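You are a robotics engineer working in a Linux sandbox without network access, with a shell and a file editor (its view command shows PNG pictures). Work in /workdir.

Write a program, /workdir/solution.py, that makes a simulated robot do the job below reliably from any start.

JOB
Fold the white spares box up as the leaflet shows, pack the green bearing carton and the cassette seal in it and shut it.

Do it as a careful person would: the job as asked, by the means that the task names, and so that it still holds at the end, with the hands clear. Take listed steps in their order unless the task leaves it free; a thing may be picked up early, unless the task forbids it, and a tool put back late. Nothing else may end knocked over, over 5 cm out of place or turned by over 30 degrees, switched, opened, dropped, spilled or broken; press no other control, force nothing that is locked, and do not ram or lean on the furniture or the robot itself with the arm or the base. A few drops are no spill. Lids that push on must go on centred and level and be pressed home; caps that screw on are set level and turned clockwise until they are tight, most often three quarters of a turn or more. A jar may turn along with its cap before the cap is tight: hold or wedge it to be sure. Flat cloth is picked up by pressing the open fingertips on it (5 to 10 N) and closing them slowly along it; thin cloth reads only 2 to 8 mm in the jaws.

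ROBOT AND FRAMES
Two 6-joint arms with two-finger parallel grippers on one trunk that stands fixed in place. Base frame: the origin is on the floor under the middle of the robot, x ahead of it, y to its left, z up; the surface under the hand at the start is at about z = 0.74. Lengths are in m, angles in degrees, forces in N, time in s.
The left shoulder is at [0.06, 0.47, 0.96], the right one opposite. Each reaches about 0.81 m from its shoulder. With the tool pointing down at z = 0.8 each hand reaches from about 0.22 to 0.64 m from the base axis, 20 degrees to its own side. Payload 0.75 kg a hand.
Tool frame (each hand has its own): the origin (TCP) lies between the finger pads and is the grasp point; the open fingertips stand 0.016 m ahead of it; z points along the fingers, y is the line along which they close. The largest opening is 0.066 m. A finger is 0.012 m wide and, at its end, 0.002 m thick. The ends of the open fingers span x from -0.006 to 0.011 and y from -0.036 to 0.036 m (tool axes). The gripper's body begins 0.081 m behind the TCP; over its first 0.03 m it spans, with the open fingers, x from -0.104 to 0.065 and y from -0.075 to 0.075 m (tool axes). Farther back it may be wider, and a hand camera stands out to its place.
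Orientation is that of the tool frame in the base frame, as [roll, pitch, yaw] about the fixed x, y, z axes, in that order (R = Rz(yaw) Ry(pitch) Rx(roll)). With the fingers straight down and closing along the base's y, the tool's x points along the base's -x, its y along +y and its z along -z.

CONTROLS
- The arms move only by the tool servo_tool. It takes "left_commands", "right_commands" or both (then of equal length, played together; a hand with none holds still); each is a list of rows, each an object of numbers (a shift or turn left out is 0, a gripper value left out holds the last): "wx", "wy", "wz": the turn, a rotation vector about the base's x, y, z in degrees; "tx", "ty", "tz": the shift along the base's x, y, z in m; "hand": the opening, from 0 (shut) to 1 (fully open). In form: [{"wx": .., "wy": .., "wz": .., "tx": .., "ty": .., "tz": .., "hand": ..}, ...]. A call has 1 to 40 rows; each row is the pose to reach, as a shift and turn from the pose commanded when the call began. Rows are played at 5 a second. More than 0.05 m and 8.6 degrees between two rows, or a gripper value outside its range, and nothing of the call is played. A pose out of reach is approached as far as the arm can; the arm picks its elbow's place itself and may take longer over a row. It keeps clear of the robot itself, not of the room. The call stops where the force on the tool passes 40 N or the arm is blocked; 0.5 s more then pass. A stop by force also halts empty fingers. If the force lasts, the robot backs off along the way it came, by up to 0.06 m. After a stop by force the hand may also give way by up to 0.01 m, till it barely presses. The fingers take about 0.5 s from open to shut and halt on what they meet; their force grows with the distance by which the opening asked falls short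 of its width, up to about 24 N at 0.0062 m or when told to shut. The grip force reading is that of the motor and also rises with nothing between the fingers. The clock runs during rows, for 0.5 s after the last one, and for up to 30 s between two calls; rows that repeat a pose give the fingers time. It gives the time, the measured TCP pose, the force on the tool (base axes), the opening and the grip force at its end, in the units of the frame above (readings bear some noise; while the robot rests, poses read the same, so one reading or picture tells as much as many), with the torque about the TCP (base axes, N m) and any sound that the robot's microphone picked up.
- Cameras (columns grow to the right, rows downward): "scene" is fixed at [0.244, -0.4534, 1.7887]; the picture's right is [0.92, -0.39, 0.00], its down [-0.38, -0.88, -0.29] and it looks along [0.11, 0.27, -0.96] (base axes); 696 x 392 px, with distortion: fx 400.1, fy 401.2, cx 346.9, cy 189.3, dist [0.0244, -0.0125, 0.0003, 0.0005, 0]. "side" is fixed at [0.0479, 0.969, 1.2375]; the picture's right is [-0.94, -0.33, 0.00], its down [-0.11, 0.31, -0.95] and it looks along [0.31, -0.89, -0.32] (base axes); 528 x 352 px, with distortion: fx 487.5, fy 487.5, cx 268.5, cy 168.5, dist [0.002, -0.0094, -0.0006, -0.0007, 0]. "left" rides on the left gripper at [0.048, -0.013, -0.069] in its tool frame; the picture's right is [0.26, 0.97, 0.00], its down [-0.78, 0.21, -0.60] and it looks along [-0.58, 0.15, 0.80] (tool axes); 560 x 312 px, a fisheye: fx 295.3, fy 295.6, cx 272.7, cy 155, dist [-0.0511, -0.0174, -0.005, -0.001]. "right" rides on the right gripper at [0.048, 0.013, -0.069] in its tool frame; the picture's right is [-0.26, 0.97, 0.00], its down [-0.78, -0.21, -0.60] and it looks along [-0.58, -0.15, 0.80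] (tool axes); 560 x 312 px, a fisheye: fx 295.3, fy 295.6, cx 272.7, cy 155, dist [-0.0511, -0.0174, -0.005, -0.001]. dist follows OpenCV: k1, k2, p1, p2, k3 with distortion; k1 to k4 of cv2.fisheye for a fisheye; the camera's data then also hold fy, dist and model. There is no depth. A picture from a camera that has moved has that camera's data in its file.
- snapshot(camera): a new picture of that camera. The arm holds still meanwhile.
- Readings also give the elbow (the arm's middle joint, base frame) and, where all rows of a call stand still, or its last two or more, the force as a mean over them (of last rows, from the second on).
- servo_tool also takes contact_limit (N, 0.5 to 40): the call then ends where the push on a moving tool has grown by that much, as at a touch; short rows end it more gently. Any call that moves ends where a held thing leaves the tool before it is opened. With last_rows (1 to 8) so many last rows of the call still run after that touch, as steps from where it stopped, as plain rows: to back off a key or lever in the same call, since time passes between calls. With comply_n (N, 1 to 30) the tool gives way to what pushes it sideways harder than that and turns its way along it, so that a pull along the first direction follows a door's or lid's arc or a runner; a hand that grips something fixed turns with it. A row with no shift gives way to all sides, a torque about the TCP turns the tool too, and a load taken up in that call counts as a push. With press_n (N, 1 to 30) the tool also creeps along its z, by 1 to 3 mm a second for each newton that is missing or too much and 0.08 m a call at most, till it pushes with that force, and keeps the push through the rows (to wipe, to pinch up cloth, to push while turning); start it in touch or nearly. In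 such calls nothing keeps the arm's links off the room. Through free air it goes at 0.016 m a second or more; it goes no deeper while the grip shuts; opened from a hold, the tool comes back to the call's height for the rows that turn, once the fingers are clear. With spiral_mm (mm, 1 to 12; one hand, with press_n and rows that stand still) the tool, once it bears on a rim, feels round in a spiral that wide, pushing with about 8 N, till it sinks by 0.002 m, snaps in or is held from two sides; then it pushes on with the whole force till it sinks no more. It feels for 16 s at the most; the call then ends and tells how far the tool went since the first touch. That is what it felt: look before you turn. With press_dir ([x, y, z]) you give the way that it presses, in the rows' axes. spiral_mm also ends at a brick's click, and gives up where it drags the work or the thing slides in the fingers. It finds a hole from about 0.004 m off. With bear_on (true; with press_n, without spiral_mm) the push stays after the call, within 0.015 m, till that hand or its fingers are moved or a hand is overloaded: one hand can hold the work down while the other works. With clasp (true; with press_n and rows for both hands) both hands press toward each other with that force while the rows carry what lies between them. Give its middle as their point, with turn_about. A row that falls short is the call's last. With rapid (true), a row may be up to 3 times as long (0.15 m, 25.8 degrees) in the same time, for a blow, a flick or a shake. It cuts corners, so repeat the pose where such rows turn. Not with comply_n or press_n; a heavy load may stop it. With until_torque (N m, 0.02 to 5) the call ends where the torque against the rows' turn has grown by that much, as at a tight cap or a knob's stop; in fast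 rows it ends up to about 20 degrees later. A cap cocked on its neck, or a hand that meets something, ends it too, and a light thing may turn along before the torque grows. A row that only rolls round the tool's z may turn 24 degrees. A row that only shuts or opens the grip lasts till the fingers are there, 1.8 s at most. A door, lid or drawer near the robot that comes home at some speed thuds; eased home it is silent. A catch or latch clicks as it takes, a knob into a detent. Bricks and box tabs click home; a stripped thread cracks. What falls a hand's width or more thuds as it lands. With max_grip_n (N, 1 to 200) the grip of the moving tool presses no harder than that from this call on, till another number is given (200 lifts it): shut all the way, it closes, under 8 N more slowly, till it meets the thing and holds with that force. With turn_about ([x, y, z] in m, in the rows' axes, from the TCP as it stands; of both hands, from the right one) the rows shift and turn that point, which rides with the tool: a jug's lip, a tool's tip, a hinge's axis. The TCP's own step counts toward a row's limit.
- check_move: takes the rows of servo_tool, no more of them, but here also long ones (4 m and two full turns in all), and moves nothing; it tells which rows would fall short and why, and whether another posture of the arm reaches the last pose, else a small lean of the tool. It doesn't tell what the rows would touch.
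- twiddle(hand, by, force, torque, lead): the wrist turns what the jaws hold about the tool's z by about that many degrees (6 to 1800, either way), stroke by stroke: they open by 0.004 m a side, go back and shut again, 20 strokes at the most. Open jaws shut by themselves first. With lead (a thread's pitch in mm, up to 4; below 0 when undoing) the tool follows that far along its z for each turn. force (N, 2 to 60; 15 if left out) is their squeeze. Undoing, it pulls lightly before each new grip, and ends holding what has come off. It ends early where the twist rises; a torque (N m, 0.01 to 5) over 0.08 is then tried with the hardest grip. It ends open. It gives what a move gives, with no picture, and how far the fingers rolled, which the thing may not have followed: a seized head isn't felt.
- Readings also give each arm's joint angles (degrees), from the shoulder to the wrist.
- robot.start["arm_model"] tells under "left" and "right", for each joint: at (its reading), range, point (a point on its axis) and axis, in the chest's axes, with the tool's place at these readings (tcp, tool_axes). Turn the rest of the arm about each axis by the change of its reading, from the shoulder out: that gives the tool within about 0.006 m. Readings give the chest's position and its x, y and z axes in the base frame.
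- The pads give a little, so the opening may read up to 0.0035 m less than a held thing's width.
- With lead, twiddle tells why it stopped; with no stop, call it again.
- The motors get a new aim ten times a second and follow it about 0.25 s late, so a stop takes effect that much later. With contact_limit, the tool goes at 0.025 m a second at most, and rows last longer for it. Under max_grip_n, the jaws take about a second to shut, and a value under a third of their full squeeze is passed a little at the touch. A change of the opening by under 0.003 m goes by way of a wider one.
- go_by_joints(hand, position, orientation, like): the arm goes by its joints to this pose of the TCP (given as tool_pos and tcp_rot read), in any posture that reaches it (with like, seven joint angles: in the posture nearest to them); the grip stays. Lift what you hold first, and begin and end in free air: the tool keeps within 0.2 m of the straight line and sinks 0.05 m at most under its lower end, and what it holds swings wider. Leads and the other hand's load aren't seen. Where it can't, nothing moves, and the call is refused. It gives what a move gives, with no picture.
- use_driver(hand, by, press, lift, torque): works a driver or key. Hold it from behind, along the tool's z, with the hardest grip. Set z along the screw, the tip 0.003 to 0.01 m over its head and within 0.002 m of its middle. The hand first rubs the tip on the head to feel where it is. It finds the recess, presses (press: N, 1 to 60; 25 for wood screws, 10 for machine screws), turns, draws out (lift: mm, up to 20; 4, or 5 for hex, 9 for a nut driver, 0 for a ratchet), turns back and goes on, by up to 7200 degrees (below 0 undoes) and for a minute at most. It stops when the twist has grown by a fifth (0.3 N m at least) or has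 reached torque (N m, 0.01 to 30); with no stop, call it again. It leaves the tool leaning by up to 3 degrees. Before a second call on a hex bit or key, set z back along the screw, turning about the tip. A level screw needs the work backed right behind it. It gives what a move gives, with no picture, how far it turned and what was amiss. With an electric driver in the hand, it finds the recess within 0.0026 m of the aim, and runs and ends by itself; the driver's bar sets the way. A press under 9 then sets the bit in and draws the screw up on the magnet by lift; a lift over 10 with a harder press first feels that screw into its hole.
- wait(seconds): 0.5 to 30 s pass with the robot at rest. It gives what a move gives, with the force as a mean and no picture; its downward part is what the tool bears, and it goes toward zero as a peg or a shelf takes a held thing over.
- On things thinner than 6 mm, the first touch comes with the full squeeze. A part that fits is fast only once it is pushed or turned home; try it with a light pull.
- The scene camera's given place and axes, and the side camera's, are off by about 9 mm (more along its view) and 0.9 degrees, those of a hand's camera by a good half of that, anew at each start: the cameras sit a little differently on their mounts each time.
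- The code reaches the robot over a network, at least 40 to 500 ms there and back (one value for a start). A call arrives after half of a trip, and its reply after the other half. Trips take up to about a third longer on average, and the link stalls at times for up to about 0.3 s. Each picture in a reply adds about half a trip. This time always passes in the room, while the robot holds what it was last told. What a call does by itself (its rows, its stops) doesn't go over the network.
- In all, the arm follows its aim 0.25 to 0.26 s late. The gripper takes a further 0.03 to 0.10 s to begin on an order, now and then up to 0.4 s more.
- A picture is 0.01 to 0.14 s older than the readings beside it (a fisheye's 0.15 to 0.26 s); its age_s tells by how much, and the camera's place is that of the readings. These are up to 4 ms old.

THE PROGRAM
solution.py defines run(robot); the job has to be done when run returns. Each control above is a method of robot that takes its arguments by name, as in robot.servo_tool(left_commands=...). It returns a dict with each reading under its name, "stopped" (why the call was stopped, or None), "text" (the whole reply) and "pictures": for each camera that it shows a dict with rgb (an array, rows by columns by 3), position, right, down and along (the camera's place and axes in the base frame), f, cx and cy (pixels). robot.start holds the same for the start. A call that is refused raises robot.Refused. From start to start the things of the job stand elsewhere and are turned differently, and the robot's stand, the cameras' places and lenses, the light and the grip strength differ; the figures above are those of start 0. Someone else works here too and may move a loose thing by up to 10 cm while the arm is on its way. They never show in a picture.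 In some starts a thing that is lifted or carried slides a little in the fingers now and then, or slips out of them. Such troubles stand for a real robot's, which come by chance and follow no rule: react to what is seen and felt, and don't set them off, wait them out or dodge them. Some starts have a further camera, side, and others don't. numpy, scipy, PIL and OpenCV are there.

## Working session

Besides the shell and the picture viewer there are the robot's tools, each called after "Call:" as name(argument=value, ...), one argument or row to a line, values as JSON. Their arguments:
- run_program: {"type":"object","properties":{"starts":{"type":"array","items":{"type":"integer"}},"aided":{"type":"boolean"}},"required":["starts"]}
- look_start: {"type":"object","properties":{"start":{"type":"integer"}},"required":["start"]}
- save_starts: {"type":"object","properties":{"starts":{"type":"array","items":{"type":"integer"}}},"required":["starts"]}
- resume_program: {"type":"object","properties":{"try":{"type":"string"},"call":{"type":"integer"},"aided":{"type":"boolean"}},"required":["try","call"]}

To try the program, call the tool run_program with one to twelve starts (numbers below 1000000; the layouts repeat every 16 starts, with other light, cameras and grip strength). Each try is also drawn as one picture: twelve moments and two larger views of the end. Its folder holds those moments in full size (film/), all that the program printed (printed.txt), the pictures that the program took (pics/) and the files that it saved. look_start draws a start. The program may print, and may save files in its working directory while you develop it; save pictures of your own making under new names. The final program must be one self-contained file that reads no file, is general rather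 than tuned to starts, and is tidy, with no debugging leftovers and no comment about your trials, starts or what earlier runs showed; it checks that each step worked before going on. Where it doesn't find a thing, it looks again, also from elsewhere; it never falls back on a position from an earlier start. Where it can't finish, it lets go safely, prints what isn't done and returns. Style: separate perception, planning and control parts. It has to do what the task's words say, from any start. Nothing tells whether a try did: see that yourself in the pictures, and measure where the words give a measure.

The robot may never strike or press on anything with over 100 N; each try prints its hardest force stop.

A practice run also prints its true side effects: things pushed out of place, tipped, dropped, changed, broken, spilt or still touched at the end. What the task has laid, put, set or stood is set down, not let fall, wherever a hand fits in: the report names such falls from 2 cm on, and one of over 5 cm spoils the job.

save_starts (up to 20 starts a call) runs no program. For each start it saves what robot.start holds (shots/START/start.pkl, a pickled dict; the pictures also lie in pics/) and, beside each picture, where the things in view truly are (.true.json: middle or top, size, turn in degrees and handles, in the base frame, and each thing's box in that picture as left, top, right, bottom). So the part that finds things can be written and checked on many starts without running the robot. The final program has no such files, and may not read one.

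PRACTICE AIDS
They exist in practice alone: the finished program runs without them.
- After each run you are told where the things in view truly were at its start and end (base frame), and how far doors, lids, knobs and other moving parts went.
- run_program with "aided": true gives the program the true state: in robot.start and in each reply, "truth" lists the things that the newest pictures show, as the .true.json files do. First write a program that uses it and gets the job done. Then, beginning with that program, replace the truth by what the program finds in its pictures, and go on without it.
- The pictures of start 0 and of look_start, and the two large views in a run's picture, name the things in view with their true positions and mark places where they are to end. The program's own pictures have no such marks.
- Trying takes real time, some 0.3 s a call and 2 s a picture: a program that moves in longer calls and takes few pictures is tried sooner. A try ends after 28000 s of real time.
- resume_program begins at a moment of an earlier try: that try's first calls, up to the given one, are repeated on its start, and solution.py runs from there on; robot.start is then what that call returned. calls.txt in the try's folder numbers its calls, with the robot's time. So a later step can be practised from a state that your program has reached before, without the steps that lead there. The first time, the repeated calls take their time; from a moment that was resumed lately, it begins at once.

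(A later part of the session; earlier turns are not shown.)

```bash
cd /workdir; ls; ls dev tmp runs 2>/dev/null | head -100; wc -l dev/*.py
```

```text
dev
pics
runs
shots
solution.py
start0
tmp
dev:
__pycache__
a_geom.py
b_box.py
base.py
boxm.py
build.py
c_percept.py
core.py
d_control.py
dbg.py
e_plan.py
f_task.py
fake.py
tools.py

runs:
002_start0
003_start7
004_start7
005_start1
006_start1
006_start7
007_start1
008_start12
009_start12
010_start12
011_start7
012_start7
013_start7
014_start7
015_start12
016_start12
017_start12
018_start12
019_start12
020_start7
021_start7
022_start7
023_start7
024_start11
025_start11
026_start11
027_start11
028_start11
029_start11
030_start11
031_start11
032_start11
033_start11
034_start11
035_start11

tmp:
a.png
cal.py
fing.py
fr.py
lay.py
m0.png
m1.png
m2.png
m3.png
pnp.py
rect.py
t1.py
tips.py
x.py
   190 dev/a_geom.py
   112 dev/b_box.py
   119 dev/base.py
    48 dev/boxm.py
     6 dev/build.py
   317 dev/c_percept.py
  1353 dev/core.py
   163 dev/d_control.py
   102 dev/dbg.py
   168 dev/e_plan.py
   403 dev/f_task.py
    30 dev/fake.py
    21 dev/tools.py
  3032 total
```

```bash
cd /workdir; cat dev/a_geom.py dev/b_box.py
```

```text
"""Fold the white spares box, pack the bearing carton and the cassette seal, and shut the box."""
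from itertools import product

import cv2
import numpy as np
from scipy.ndimage import gaussian_filter, map_coordinates
from scipy.spatial.transform import Rotation

# ======================================================================================
# Geometry: frames, the arms, the hands and the cameras
# ======================================================================================

HANDS = ("left", "right")
EX, EY, EZ = np.eye(3)
TABLE_Z = 0.740
TIP_AHEAD = 0.016
FULL_OPEN = 0.066


class GiveUp(Exception):
    """The job cannot be carried on."""


def unit(v):
    v = np.asarray(v, float)
    return v / np.linalg.norm(v, axis=-1, keepdims=True)


def from_rotvec(w):
    return Rotation.from_rotvec(w, degrees=True).as_matrix()


def to_rotvec(R):
    return Rotation.from_matrix(R).as_rotvec(degrees=True)


def turn(axis, degrees):
    return from_rotvec(unit(axis) * degrees)


def rot_y(degrees):
    c, s = np.cos(np.radians(degrees)), np.sin(np.radians(degrees))
    return np.array([[c, 0, s], [0, 1, 0], [-s, 0, c]])


def rot_z(degrees):
    c, s = np.cos(np.radians(degrees)), np.sin(np.radians(degrees))
    return np.array([[c, -s, 0], [s, c, 0], [0, 0, 1]])


def wrap(degrees):
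    return (degrees + 180) % 360 - 180


def nearest_rotation(M):
    U, _, V = np.linalg.svd(M)
    return U @ V


def pointing(yaw, tilt=0.0, toward=0.0):
    """Fingers down, turned by `yaw`, then leant by `tilt` so that they point to the bearing `toward`."""
    return rot_z(toward) @ rot_y(-tilt) @ rot_z(yaw - toward) @ rot_y(180)


class Kinematics:
    """An arm with a ball wrist. Angles: bearing, upper arm from upright, elbow bend, roll, pitch, roll."""

    def __init__(self, model, chest):
        point = np.array(model["point"]) + chest
        self.shoulder = point[1]
        self.upper = np.linalg.norm(point[3] - point[1])
        self.fore = np.linalg.norm(point[5] - point[3])
        self.hand = np.linalg.norm(np.array(model["tcp"]) + chest - point[5])

    def forward(self, q):
        """TCP, tool axes, and a point and the direction of each joint's axis."""
        R1 = rot_z(q[0])
        R3 = R1 @ rot_y(q[1] + q[2])
        R4 = R3 @ rot_z(q[3])
        R = R4 @ rot_y(q[4]) @ rot_z(q[5])
        elbow = self.shoulder + R1 @ rot_y(q[1])[:, 2] * self.upper
        wrist = elbow + R3[:, 2] * self.fore
        points = np.array([self.shoulder, self.shoulder, elbow, wrist, wrist, wrist])
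        axes = np.array([EZ, R1[:, 1], R1[:, 1], R3[:, 2], R4[:, 1], R[:, 2]])
        return wrist + R[:, 2] * self.hand, R, points, axes

    def inverse(self, tcp, R):
        d = tcp - R[:, 2] * self.hand - self.shoulder
        cosine = (d @ d - self.upper ** 2 - self.fore ** 2) / (2 * self.upper * self.fore)
        bend = np.arccos(np.clip(cosine, -1, 1))
        upper = np.arctan2(np.hypot(d[0], d[1]), d[2]) - np.arctan2(
            self.fore * np.sin(bend), self.upper + self.fore * np.cos(bend))
        q = np.degrees([np.arctan2(d[1], d[0]), upper, bend])
        W = (rot_z(q[0]) @ rot_y(q[1] + q[2])).T @ R
        return np.r_[q, np.degrees([np.arctan2(W[1, 2], W[0, 2]), np.arccos(np.clip(W[2, 2], -1, 1)),
                                    np.arctan2(W[2, 1], -W[2, 0])])]

    @staticmethod
    def margin(q):
        """Degrees left to the nearest joint limit or singular posture."""
        return min(77 - q[1], q[2] - 18, 155 - q[2], 150 - abs(q[3]), q[4] - 12, 121 - q[4], 168 - abs(q[5]))

    def levers(self, q):
        """Lever of the hand's weight about each joint."""
        _, R, points, axes = self.forward(q)
        return -np.cross(axes, points[4] + 0.08 * R[:, 2] - points)[:, 2]


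def camera_mount(hand):
    """Place and axes of a hand's camera in its tool frame."""
    s = -1 if hand == "left" else 1
    right, along = unit([-0.26 * s, 0.97, 0]), unit([-0.58, -0.15 * s, 0.80])
    return np.array([0.048, 0.013 * s, -0.069]), nearest_rotation(np.c_[right, np.cross(along, right), along])


def finger_hull(side, width):
    """Corners of one finger in the tool frame."""
    sections = [(16, -4.8, 4.8, 0, 2), (-40, -25, 22, 5, 24), (-60, -27, 26, 2, 25), (-81, -27, 26, 2, 25)]
    return np.array([(x, side * (500 * width + y), z) for z, x0, x1, y0, y1 in sections
                     for x in (x0, x1) for y in (y0, y1)]) / 1000


def finger_points(depth):
    """Corners of the shut fingers' last `depth`, in the tool's axes, from the point between their tips."""
    hulls = [finger_hull(side, 0.0) for side in (-1, 1)]
    rings = [hull[:4] + (hull[4:8] - hull[:4]) * u for hull in hulls for u in (0, depth / 0.056)]
    return np.vstack(rings) - TIP_AHEAD * EZ


def hand_balls(hand, width):
    """Balls (x, y, z, radius) in the tool frame that cover the hand."""
    balls = [(0, s * (500 * width + y), z, r) for s in (-1, 1)
             for y, z, r in ((1, 12, 6), (3, 2, 10), (7, -12, 15), (12, -32, 22), (14, -60, 26))]
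    balls += [(x, y, -96, 22) for x in (-14, 14) for y in (-58, -29, 0, 29, 58)]
    balls += [(0, 0, z, 36) for z in (-125, -160, -195)]
    balls += [(-97, 0, -112, 33), (-55, 0, -132, 24), (54, -13 if hand == "left" else 13, -78, 17)]
    return np.array(balls, float) / 1000


class Camera:
    """A picture with its lens and its place."""

    def __init__(self, picture):
        self.rgb = np.asarray(picture["rgb"])
        self.place = np.array(picture["position"], float)
        self.axes = nearest_rotation(np.c_[picture["right"], picture["down"], picture["along"]])
        self.focal = np.array([picture["f"], picture.get("fy", picture["f"])], float)
        self.centre = np.array([picture["cx"], picture["cy"]], float)
        self.dist = np.array(picture.get("dist", [0] * 5), float)
        self.fisheye = picture.get("model") == "fisheye"

    def project(self, points):
        X, k = (np.asarray(points) - self.place) @ self.axes, self.dist
        if self.fisheye:
            r = np.hypot(X[..., 0], X[..., 1]) + 1e-12
            angle = np.arctan2(r, X[..., 2])
            a2 = np.minimum(angle, 1.3) ** 2
            bent = angle * (1 + a2 * (k[0] + a2 * (k[1] + a2 * (k[2] + a2 * k[3]))))
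            return X[..., :2] * (bent / r)[..., None] * self.focal + self.centre
        x, y = (X[..., i] / np.maximum(X[..., 2], 1e-3) for i in (0, 1))
        r2 = np.minimum(x * x + y * y, 2)
        gain = 1 + r2 * (k[0] + r2 * (k[1] + r2 * k[4]))
        return np.stack([x * gain + 2 * k[2] * x * y + k[3] * (r2 + 2 * x * x),
                         y * gain + k[2] * (r2 + 2 * y * y) + 2 * k[3] * x * y], -1) * self.focal + self.centre

    def rays(self, pixels):
        """Unit directions, in the base frame, of an (n, 2) array of pixels."""
        K = np.array([[self.focal[0], 0, self.centre[0]], [0, self.focal[1], self.centre[1]], [0, 0, 1]])
        undistort = cv2.fisheye.undistortPoints if self.fisheye else cv2.undistortPoints
        flat = undistort(np.ascontiguousarray(pixels, float).reshape(-1, 1, 2), K, self.dist).reshape(-1, 2)
        return unit(np.c_[flat, np.ones(len(flat))]) @ self.axes.T

    def on_plane(self, pixels, z):
        d = self.rays(pixels)
        return self.place + d * ((z - self.place[2]) / d[:, 2])[:, None]

    def normals(self, points, tangents, outward):
        """Pixels of edge points, and the unit normals of those edges in the picture."""
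        pixels = self.project(points)
        along = self.project(points + 1e-3 * tangents) - pixels
        normal = unit(np.c_[-along[:, 1], along[:, 0]] + 1e-12)
        side = ((self.project(points + 1e-3 * outward) - pixels) * normal).sum(1)
        return pixels, normal * np.where(side < 0, -1, 1)[:, None]

    def gradient(self, points, normal):
        """How far a pixel moves along `normal` for each metre that its point moves."""
        pixels = self.project(points)
        return np.stack([((self.project(points + 1e-4 * e) - pixels) * normal).sum(1) for e in np.eye(3)], 1) / 1e-4


# ======================================================================================
# The box: panels and creases. Box frame: origin in the middle of the floor panel, x to the far
# side wall, y to the double front wall, z up from the middle of the card.
# ======================================================================================

CARD = 0.0027


class Panel:
    """A convex piece of the blank (mm), hinged to its parent along the first side of its outline."""

    def __init__(self, parent, pivot, axis, outline):
        self.parent = parent
        self.pivot = np.array([*pivot, 0.0]) / 1000
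        self.axis = np.array([*axis, 0.0])
        self.outline = np.c_[np.array(outline) / 1000, np.zeros(len(outline))]
        self.sides = np.roll(self.outline, -1, 0) - self.outline
        normals = unit(np.cross(self.sides, EZ))
        self.normals = normals * np.sign(((self.outline - self.outline.mean(0)) * normals).sum(1))[:, None]
        self.limits = (self.normals * self.outline).sum(1)


def make_panels():
    def band(parent, y0, y1, half0, half1, sense):
        return Panel(parent, (0, y0), (sense, 0), [(-half0, y0), (half0, y0), (half1, y1), (-half1, y1)])

    panels = {"floor": band(None, -101.5, 101.5, 96.5, 96.5, 1),
              "front": band("floor", 101.5, 152, 97, 97, 1),
              "rim": band("front", 152, 158, 94, 94, 1),
              "inner": band("rim", 158, 205.5, 94, 91.5, 1),
              "back": band("floor", -101.5, -152, 96.5, 96.5, -1),
              "lid": band("back", -152, -344, 92, 92, -1),
              "flap": band("lid", -344, -387, 86, 76, -1)}
    for s, side in ((1, "far"), (-1, "near")):
        def mirrored(points):
            return [(s * x, y) for x, y in points]
        panels[side] = Panel("floor", (s * 96.5, 0), (0, -s),
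                             mirrored([(96.5, -98), (96.5, 98), (146.5, 98), (146.5, -98)]))
        for e, end in ((1, "front"), (-1, "back")):
            ear = [(99.5, 98), (144.5, 98), (144.5, 135), (135, 157), (99.5, 157)]
            panels[f"{side} {end} ear"] = Panel(side, (0, e * 98), (e, 0), mirrored([(x, e * y) for x, y in ear]))
        wing = [(92, -338), (92, -160), (103, -163), (114, -171), (125, -186), (134, -206), (134, -323)]
        panels[f"{side} wing"] = Panel("lid", (s * 92, 0), (0, -s), mirrored(wing))
    return panels


PANELS = make_panels()
CREASES = [name for name in PANELS if name != "floor"]


def panel_frames(angles, R=np.eye(3), t=np.zeros(3)):
    """For each panel the rotation and shift that take it from the flat blank to its folded place."""
    frames = {"floor": (R, t)}
    for name in CREASES:
        panel = PANELS[name]
        R0, t0 = frames[panel.parent]
        fold = turn(panel.axis, angles.get(name, 0.0))
        frames[name] = (R0 @ fold, t0 + R0 @ (panel.pivot - fold @ panel.pivot))
    return frames


def first_hit(frames, origin, directions):
    """Distance along each ray to the nearest panel (inf where there is none), and that panel's number."""
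    nearest, which = np.full(len(directions), np.inf), np.full(len(directions), -1)
    for number, (name, (R, t)) in enumerate(frames.items()):
        o, d = (origin - t) @ R, directions @ R
        reach = -o[2] / np.where(np.abs(d[:, 2]) < 1e-9, 1e-9, d[:, 2])
        spot = o + d * reach[:, None]
        hit = (reach > 0) & (reach < nearest) & (spot @ PANELS[name].normals.T <= PANELS[name].limits).all(1)
        nearest[hit], which[hit] = reach[hit], number
    return nearest, which


def make_features():
    """Points on the blank's cut edges, creases and slots: panel, kind, place, direction, outward normal."""
    rows = []

    def add(name, kind, start, side, normal):
        length = np.linalg.norm(side)
        for u in np.arange(0.004, length - 0.002, 0.005):
            rows.append((name, kind, start + side * u / length, side / length, normal))

    for name in CREASES:
        panel = PANELS[name]
        for i, (start, side, normal) in enumerate(zip(panel.outline, panel.sides, panel.normals)):
            carries_child = i == 2 and name in ("front", "rim", "back") or name == "lid" or (
                name in ("far", "near") and i != 2)
            if i == 0 or not carries_child:
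                add(name, "crease" if i == 0 else "cut", start, side, normal)
    for s in (-1, 1):
        add("floor", "slot", np.array([s * 0.035, 0.094, 0]), EX * s * 0.036, EY)
    names, kinds, points, tangents, normals = map(np.array, zip(*rows))
    tabs = (names == "inner") & (normals[:, 1] > 0.9) & (np.abs(np.abs(points[:, 0]) - 0.053) < 0.017)
    points[tabs, 1] += 0.0025
    return names, kinds, points, tangents, normals


F_PANEL, F_KIND, F_POINT, F_TANGENT, F_NORMAL = make_features()


def carried_by(crease):
    """Names of the panels that turn with a crease."""
    names = [crease]
    for name in CREASES:
        if PANELS[name].parent in names:
            names.append(name)
    return names


F_MOVED_BY = {name: np.isin(F_PANEL, carried_by(name)) for name in CREASES}
```

```bash
cd /workdir; cat dev/d_control.py dev/e_plan.py
```

```text
# ======================================================================================
# Control: fingertip paths, with the joints' sag and friction made up for
# ======================================================================================

ROW_TIME = 0.2
SAG = np.array([0, 2.2, 1.8, 6.0, 2.5, 0])
FRICTION = np.array([0.15, 0.0, 0.25, 0.1, 0.2, 0.15])
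LOAD_FRICTION = np.array([0, 1.8, 1.1, 3.0, 2.0, 0])
STIFFNESS = np.array([43, 265, 227, 10, 37, 10])


class Way:
    """A waypoint: the point between the fingertips, the tool's axes, the opening and the force that
    the tips are to exert (None: as before)."""

    def __init__(self, tip=None, R=None, width=None, push=None):
        self.tip, self.R, self.width, self.push = tip, R, width, push


class Arm:
    """What one arm reads, what it is meant to do, and what it was told in order to do so."""

    adrift = False

    def __init__(self, hand, start):
        self.hand = hand
        self.kin = Kinematics(start["arm_model"][hand], np.array(start["chest position"]))
        self.read(start)
        self.bias, self.lag = np.zeros(6), np.zeros(6)
        self.aim_width = self.width
        self.anchor()

    def read(self, reply):
        R = Rotation.from_euler("xyz", reply[self.hand + "_tcp_rot"], degrees=True).as_matrix()
        self.q = self.kin.inverse(np.array(reply[self.hand + "_tool_pos"]), R)
        self.width = reply[self.hand + "_width"]
        self.force = np.array(reply[self.hand + "_force"])

    def anchor(self):
        """Take the measured posture as the aim."""
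        self.aim, self.lag, self.push, self.adrift = self.q.copy(), np.zeros(6), np.zeros(3), True
        self.told = self.kin.forward(self.command_for(self.q, self.lag, self.push))[:2]

    def command_for(self, q, lag, push):
        levers = self.kin.levers(q)
        tcp, R, points, axes = self.kin.forward(q)
        bend = np.degrees(np.cross(axes, tcp + R[:, 2] * TIP_AHEAD - points) @ push / STIFFNESS)
        return q + bend - SAG * levers + lag * (FRICTION + LOAD_FRICTION * np.abs(levers)) - self.bias


class Motion:
    """Plays fingertip paths, given in the true frame that the tracker has worked out."""

    def __init__(self, robot, arms, tracker):
        self.robot, self.arms, self.tracker = robot, arms, tracker
        self.reply = robot.start

    def call(self, name, **arguments):
        self.reply = getattr(self.robot, name)(**arguments)
        if "left_tool_pos" in self.reply:
            for arm in self.arms.values():
                arm.read(self.reply)
        return self.reply

    def pose(self, hand):
        """Where the fingertips are."""
        return self.tracker.tip_pose(hand, self.arms[hand].q)

    def aim(self, hand):
        """Where the fingertips are meant to be."""
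        return self.tracker.tip_pose(hand, self.arms[hand].aim)

    def rows_of(self, hand, ways, speed, spin, each=None):
        """Cut a path into steps of one row's time."""
        (tip, R), width, push, steps = self.aim(hand), self.arms[hand].aim_width, self.arms[hand].push, []
        for way in ways:
            shift = np.zeros(3) if way.tip is None else np.asarray(way.tip) - tip
            swing = np.zeros(3) if way.R is None else to_rotvec(way.R @ R.T)
            grow = 0 if way.width is None else way.width - width
            load = np.zeros(3) if way.push is None else np.asarray(way.push) - push
            seconds = each or max(np.linalg.norm(shift) / speed, np.linalg.norm(swing) / spin,
                                  np.linalg.norm(load) / 15, 0.01)
            count = int(np.ceil(seconds / ROW_TIME))
            steps += [(tip + shift * u, from_rotvec(swing * u) @ R, width + grow * u, push + load * u)
                      for u in np.arange(1, count + 1) / count]
            tip, R, width, push = steps[-1]
        return steps

    def move(self, speed=0.12, spin=28, free=(), options=None, **paths):
        """Play the hands' paths together. Hands named in `free` end in free air, so their error is learnt."""
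        return self.play({hand: self.rows_of(hand, ways, speed, spin) for hand, ways in paths.items()}, free, options)

    def together(self, seconds, **paths):
        """Play paths of equally many waypoints in step with each other."""
        return self.play({hand: self.rows_of(hand, ways, None, None, seconds / len(ways)) for hand, ways in paths.items()})

    def play(self, steps, free=(), options=None):
        count = max(map(len, steps.values()))
        plans, before = {}, {hand: self.arms[hand].q.copy() for hand in steps}
        for hand, rows in steps.items():
            arm, plans[hand] = self.arms[hand], []
            lag, last = arm.lag, arm.q if hand in free else arm.aim
            for tip, R, width, push in rows + rows[-1:] * (count - len(rows)):
                q = self.tracker.joints_for(hand, tip, R)
                if arm.kin.margin(q) < -4:
                    raise GiveUp(f"the {hand} hand cannot reach {np.round(tip, 3)}")
                lag, last = np.clip(lag + (q - last) / 0.12, -1, 1), q
                plans[hand].append((q, lag, width, push, arm.kin.forward(arm.command_for(q, lag, push))[:2]))
        if not self.send(plans, options or {}):
            return False
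        for hand in free:
            arm = self.arms[hand]
            error = arm.q - arm.aim
            stuck_short = (np.abs(arm.q - before[hand]) < 0.1) & (error * arm.lag > 0)
            arm.bias += error if arm.adrift else np.where(stuck_short, 0, np.clip(0.8 * error, -0.6, 0.6))
            arm.adrift = False
        return True

    def send(self, plans, options):
        """Send the planned rows, 40 a call, halving any step that is too long for one row."""
        hands, rows = list(plans), []
        last = {hand: self.arms[hand].told for hand in hands}
        for entries in zip(*plans.values()):
            entries = dict(zip(hands, entries))
            gaps = {h: (e[4][0] - last[h][0], to_rotvec(e[4][1] @ last[h][1].T)) for h, e in entries.items()}
            parts = int(max(max(np.linalg.norm(d) / 0.049, np.linalg.norm(w) / 8.4) for d, w in gaps.values())) + 1
            rows += [{h: (*entries[h][:4], (last[h][0] + d * u, from_rotvec(w * u) @ last[h][1]))
                      for h, (d, w) in gaps.items()} for u in np.arange(1, parts + 1) / parts]
            last = {hand: entries[hand][4] for hand in hands}
        for first in range(0, len(rows), 40):
            batch, commands = rows[first:first + 40], {}
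            for hand in hands:
                p0, R0 = self.arms[hand].told
                commands[hand + "_commands"] = [
                    dict(zip(("tx", "ty", "tz", "wx", "wy", "wz", "hand"),
                             map(float, (*(p - p0), *to_rotvec(R @ R0.T), np.clip(width / FULL_OPEN, 0, 1)))))
                    for _, _, width, _, (p, R) in (row[hand] for row in batch)]
            reply = self.call("servo_tool", **commands, **options)
            for hand in hands:
                arm = self.arms[hand]
                arm.aim, arm.lag, arm.aim_width, arm.push, arm.told = batch[-1][hand]
            if reply["stopped"] or "out of reach" in reply["text"]:
                for hand in hands:
                    self.arms[hand].anchor()
                return False
        return True

    def settle(self, tolerance=0.0012, tries=4, **targets):
        """Correct hands in free air until their fingertips are at the target points."""
        for _ in range(tries):
            off = [hand for hand, tip in targets.items() if np.linalg.norm(self.pose(hand)[0] - tip) > tolerance]
            if not off:
                return
            self.move(free=off, **{hand: [Way(targets[hand])] for hand in off})

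    def go(self, speed=0.15, tolerance=None, **paths):
        """Move through free air, and settle at the end if a tolerance is given."""
        done = self.move(speed=speed, spin=35, free=list(paths), **paths)
        if done and tolerance:
            self.settle(tolerance, **{hand: self.aim(hand)[0] for hand in paths})
        return done


# ======================================================================================
# Planning: postures and free paths for the hands
# ======================================================================================

# Boxes (lowest and highest corner) that the arms keep out of: the robot's beam, the leaflet, the tote.
KEEP_OUT = np.array([[(-1, -1, 0), (0.185, 1, 0.88)], [(0.66, -0.55, 0), (1, 0.1, 0.79)],
                     [(0.69, -0.55, 0), (1, 0.1, 0.88)], [(0.72, -0.55, 0), (1, 0.1, 1.02)],
                     [(0.27, 0.385, 0), (0.85, 0.85, 0.88)]])
FINGER_BALLS = np.array([0, 1, 2, 5, 6, 7])


def bearing_of(v):
    return np.degrees(np.arctan2(v[1], v[0]))


def lowest_corner(R, width=0.0):
    """From the point between the fingertips to the fingertips' lowest corner."""
    corners = np.array([(x, y, 0) for x in (-0.0048, 0.0048) for y in (-width / 2 - 0.002, width / 2 + 0.002)]) @ R.T
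    return corners[corners[:, 2] < corners[:, 2].min() + 3e-4].mean(0)


class Planner:
    """Finds postures and paths with room to spare. The frame of work is the box's (mm, z up from the table)."""

    def __init__(self, arms, tracker):
        self.arms, self.tracker = arms, tracker

    def at(self, x, y, z):
        box = self.tracker["box"]
        return np.array([box[0], box[1], TABLE_Z]) + self.axes() @ np.array([x, y, z]) / 1000

    def axes(self):
        return rot_z(self.tracker["box"][5])

    def local(self, point):
        return (point - self.at(0, 0, 0)) @ self.axes() * 1000

    def lean(self, yaw, tilt=0.0, toward=0.0, sideways=0.0):
        """Tool axes in the box's frame, rolled by `sideways` about the level line along `toward`."""
        return self.axes() @ turn(rot_z(toward) @ EX, sideways) @ pointing(yaw, tilt, toward)

    def hinge(self, crease, **angles):
        """A point on a crease and the direction about which it folds."""
        R, t = self.tracker.frames(**angles)[crease]
        return R @ PANELS[crease].pivot + t, R @ PANELS[crease].axis

    def joints(self, hand, way):
        return self.tracker.joints_for(hand, way.tip, way.R)

    def balls(self, hand, q, width):
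        """Balls (x, y, z, radius) that cover the hand and the forearm."""
        tcp, R = self.tracker.tool_pose(hand, q)
        elbow, wrist = self.arms[hand].kin.forward(q + self.tracker[hand + " joints"])[2][2:4]
        balls, u = hand_balls(hand, width), np.linspace(0, 1, 7)[:, None]
        return np.r_[np.c_[tcp + balls[:, :3] @ R.T, balls[:, 3]], np.c_[wrist + (elbow - wrist) * u, 0.04 + 0.02 * u]]

    def other_balls(self, hand, way=None):
        other = HANDS[hand == "left"]
        if way is None:
            return self.balls(other, self.arms[other].q, self.arms[other].width)
        return self.balls(other, self.joints(other, way), way.width)

    def room(self, hand, q, width, other, frames, touching=False):
        """Least clearance (mm) or joint margin (degrees) of a posture. Touching fingers do not count."""
        margin = Kinematics.margin(q)
        if margin < 0:
            return margin - 50
        balls = self.balls(hand, q, width)
        gaps = [(np.linalg.norm(balls[:, None, :3] - other[:, :3], axis=2) - balls[:, 3:] - other[:, 3]).min() - 0.012]
        outside = np.maximum(KEEP_OUT[:, 0] - balls[:, None, :3], balls[:, None, :3] - KEEP_OUT[:, 1])
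        gaps.append((np.linalg.norm(np.maximum(outside, 0), axis=2) - balls[:, 3:]).min())
        if touching:
            balls = np.delete(balls, FINGER_BALLS, 0)
        gaps.append((balls[:, 2] - balls[:, 3]).min() - TABLE_Z)
        for name, (R, t) in frames.items():
            spots = (balls[:, :3] - t) @ R
            beside = np.maximum((spots @ PANELS[name].normals.T - PANELS[name].limits).max(1), 0)
            gaps.append((np.hypot(beside, spots[:, 2]) - balls[:, 3]).min() - CARD / 2)
        return min(margin, 1000 * min(gaps))

    def choose(self, hand, options, others=(None,), enough=12):
        """Of options (cost, key, [(way, frames), ...]), the key of the one with most room for its cost."""
        other = np.vstack([self.other_balls(hand, way) for way in others])
        best = (-np.inf, None, -np.inf)
        for cost, key, path in sorted(options, key=lambda option: option[0]):
            room, last = enough, None
            for way, frames in path:
                if room - cost <= best[0]:
                    break
                q = self.joints(hand, way)
                jump = last is not None and np.abs(q - last).max() > 150
                room, last = -99 if jump else min(room, self.room(hand, q, way.width, other, frames, True)), q
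            if room - cost > best[0]:
                best = (room - cost, key, room)
        self.least_room = best[2]
        if best[2] < -6:
            raise GiveUp(f"the {hand} hand finds no posture with enough room")
        return best[1]

    def pin(self, hand, spots, others=(None,), states=None):
        """A posture for shut fingers pressing down on one of the spots, the first ones by choice."""
        states, options = states or [self.tracker.frames()], []
        for number, spot in enumerate(spots):
            away = bearing_of(spot - self.arms[hand].kin.shoulder)
            for tilt in (0, 12, 22, 30, 37, 43):
                for swerve in (0, -25, 25, -50, 50) if tilt else (0,):
                    for yaw in range(-120, 121, 30):
                        R = pointing(away + yaw, tilt, away + swerve)
                        way = Way(spot - lowest_corner(R), R, 0.0)
                        cost = number + tilt / 15 + abs(yaw) / 150 + abs(swerve) / 60
                        options.append((cost, way, [(way, frames) for frames in states]))
        return self.choose(hand, options, others)

    def route(self, hand, goal):
        """Waypoints through free air to `goal`, along straight lines in the joints."""
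        arm, other, frames = self.arms[hand], self.other_balls(hand), self.tracker.frames()
        width = max(arm.width, goal.width)
        start, end = arm.aim, self.joints(hand, goal)
        needed = [min(14, self.room(hand, q, width, other, frames) - 1) for q in (start, end)]

        def line(q0, q1):
            count = int(np.abs((q1 - q0) * [1, 1, 1, 0.4, 0.6, 0.3]).max() / 2.5) + 1
            return [q0 + (q1 - q0) * u for u in np.arange(1, count + 1) / count]

        def raised(q, height):
            tip, R = self.tracker.tip_pose(hand, q)
            return self.tracker.joints_for(hand, tip + height * EZ, R)

        def spare(q):
            need = min(14, *(n + 0.5 * np.abs(q - e)[:3].max() for n, e in zip(needed, (start, end))))
            return self.room(hand, q, width, other, frames) - need

        random, best = np.random.default_rng(0), (-np.inf, None)
        plans = [[]] + [[raised(start, h), raised(end, h)] for h in (0.03, 0.07, 0.12, 0.2)]
        for _ in range(80):
            middle = (start + end) / 2 + random.normal(0, [14, 10, 12, 15, 15, 15]) - [0, 14, 4, 0, 0, 0]
            plans.append([raised(start, random.uniform(0, 0.08)), middle, raised(end, random.uniform(0, 0.08))])
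        for corners in plans:
            corners = [start, *corners, end]
            path, least = [q for q0, q1 in zip(corners, corners[1:]) for q in line(q0, q1)], np.inf
            for q in path:
                least = min(least, spare(q))
                if least <= best[0]:
                    break
            best = max(best, (least, path), key=lambda entry: entry[0])
            if least >= 0:
                break
        if best[0] < -12:
            raise GiveUp(f"the {hand} hand finds no free path")
        return [Way(*self.tracker.tip_pose(hand, q), goal.width) for q in best[1]]

    def park(self, hand):
        s = 1 if hand == "left" else -1
        return Way(np.array([0.27, s * 0.42 - 0.13 * (s < 0), 0.99]), pointing(-20 * s), FULL_OPEN)

    def view(self, hand, target, yaw, distance):
        """A posture from which the hand's camera sees `target`, as steeply as the arm allows."""
        place, axes = camera_mount(hand)
        sight = unit(axes @ [0, -0.2, 1])
        other, frames = self.other_balls(hand), self.tracker.frames()
        for tilt in range(-24, 45, 3):
            R = pointing(yaw, tilt, yaw)
            way = Way(target - R @ (sight * distance + place - EZ * TIP_AHEAD), R, FULL_OPEN)
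            if self.room(hand, self.joints(hand, way), FULL_OPEN, other, frames) > 8:
                return way
        return None
```

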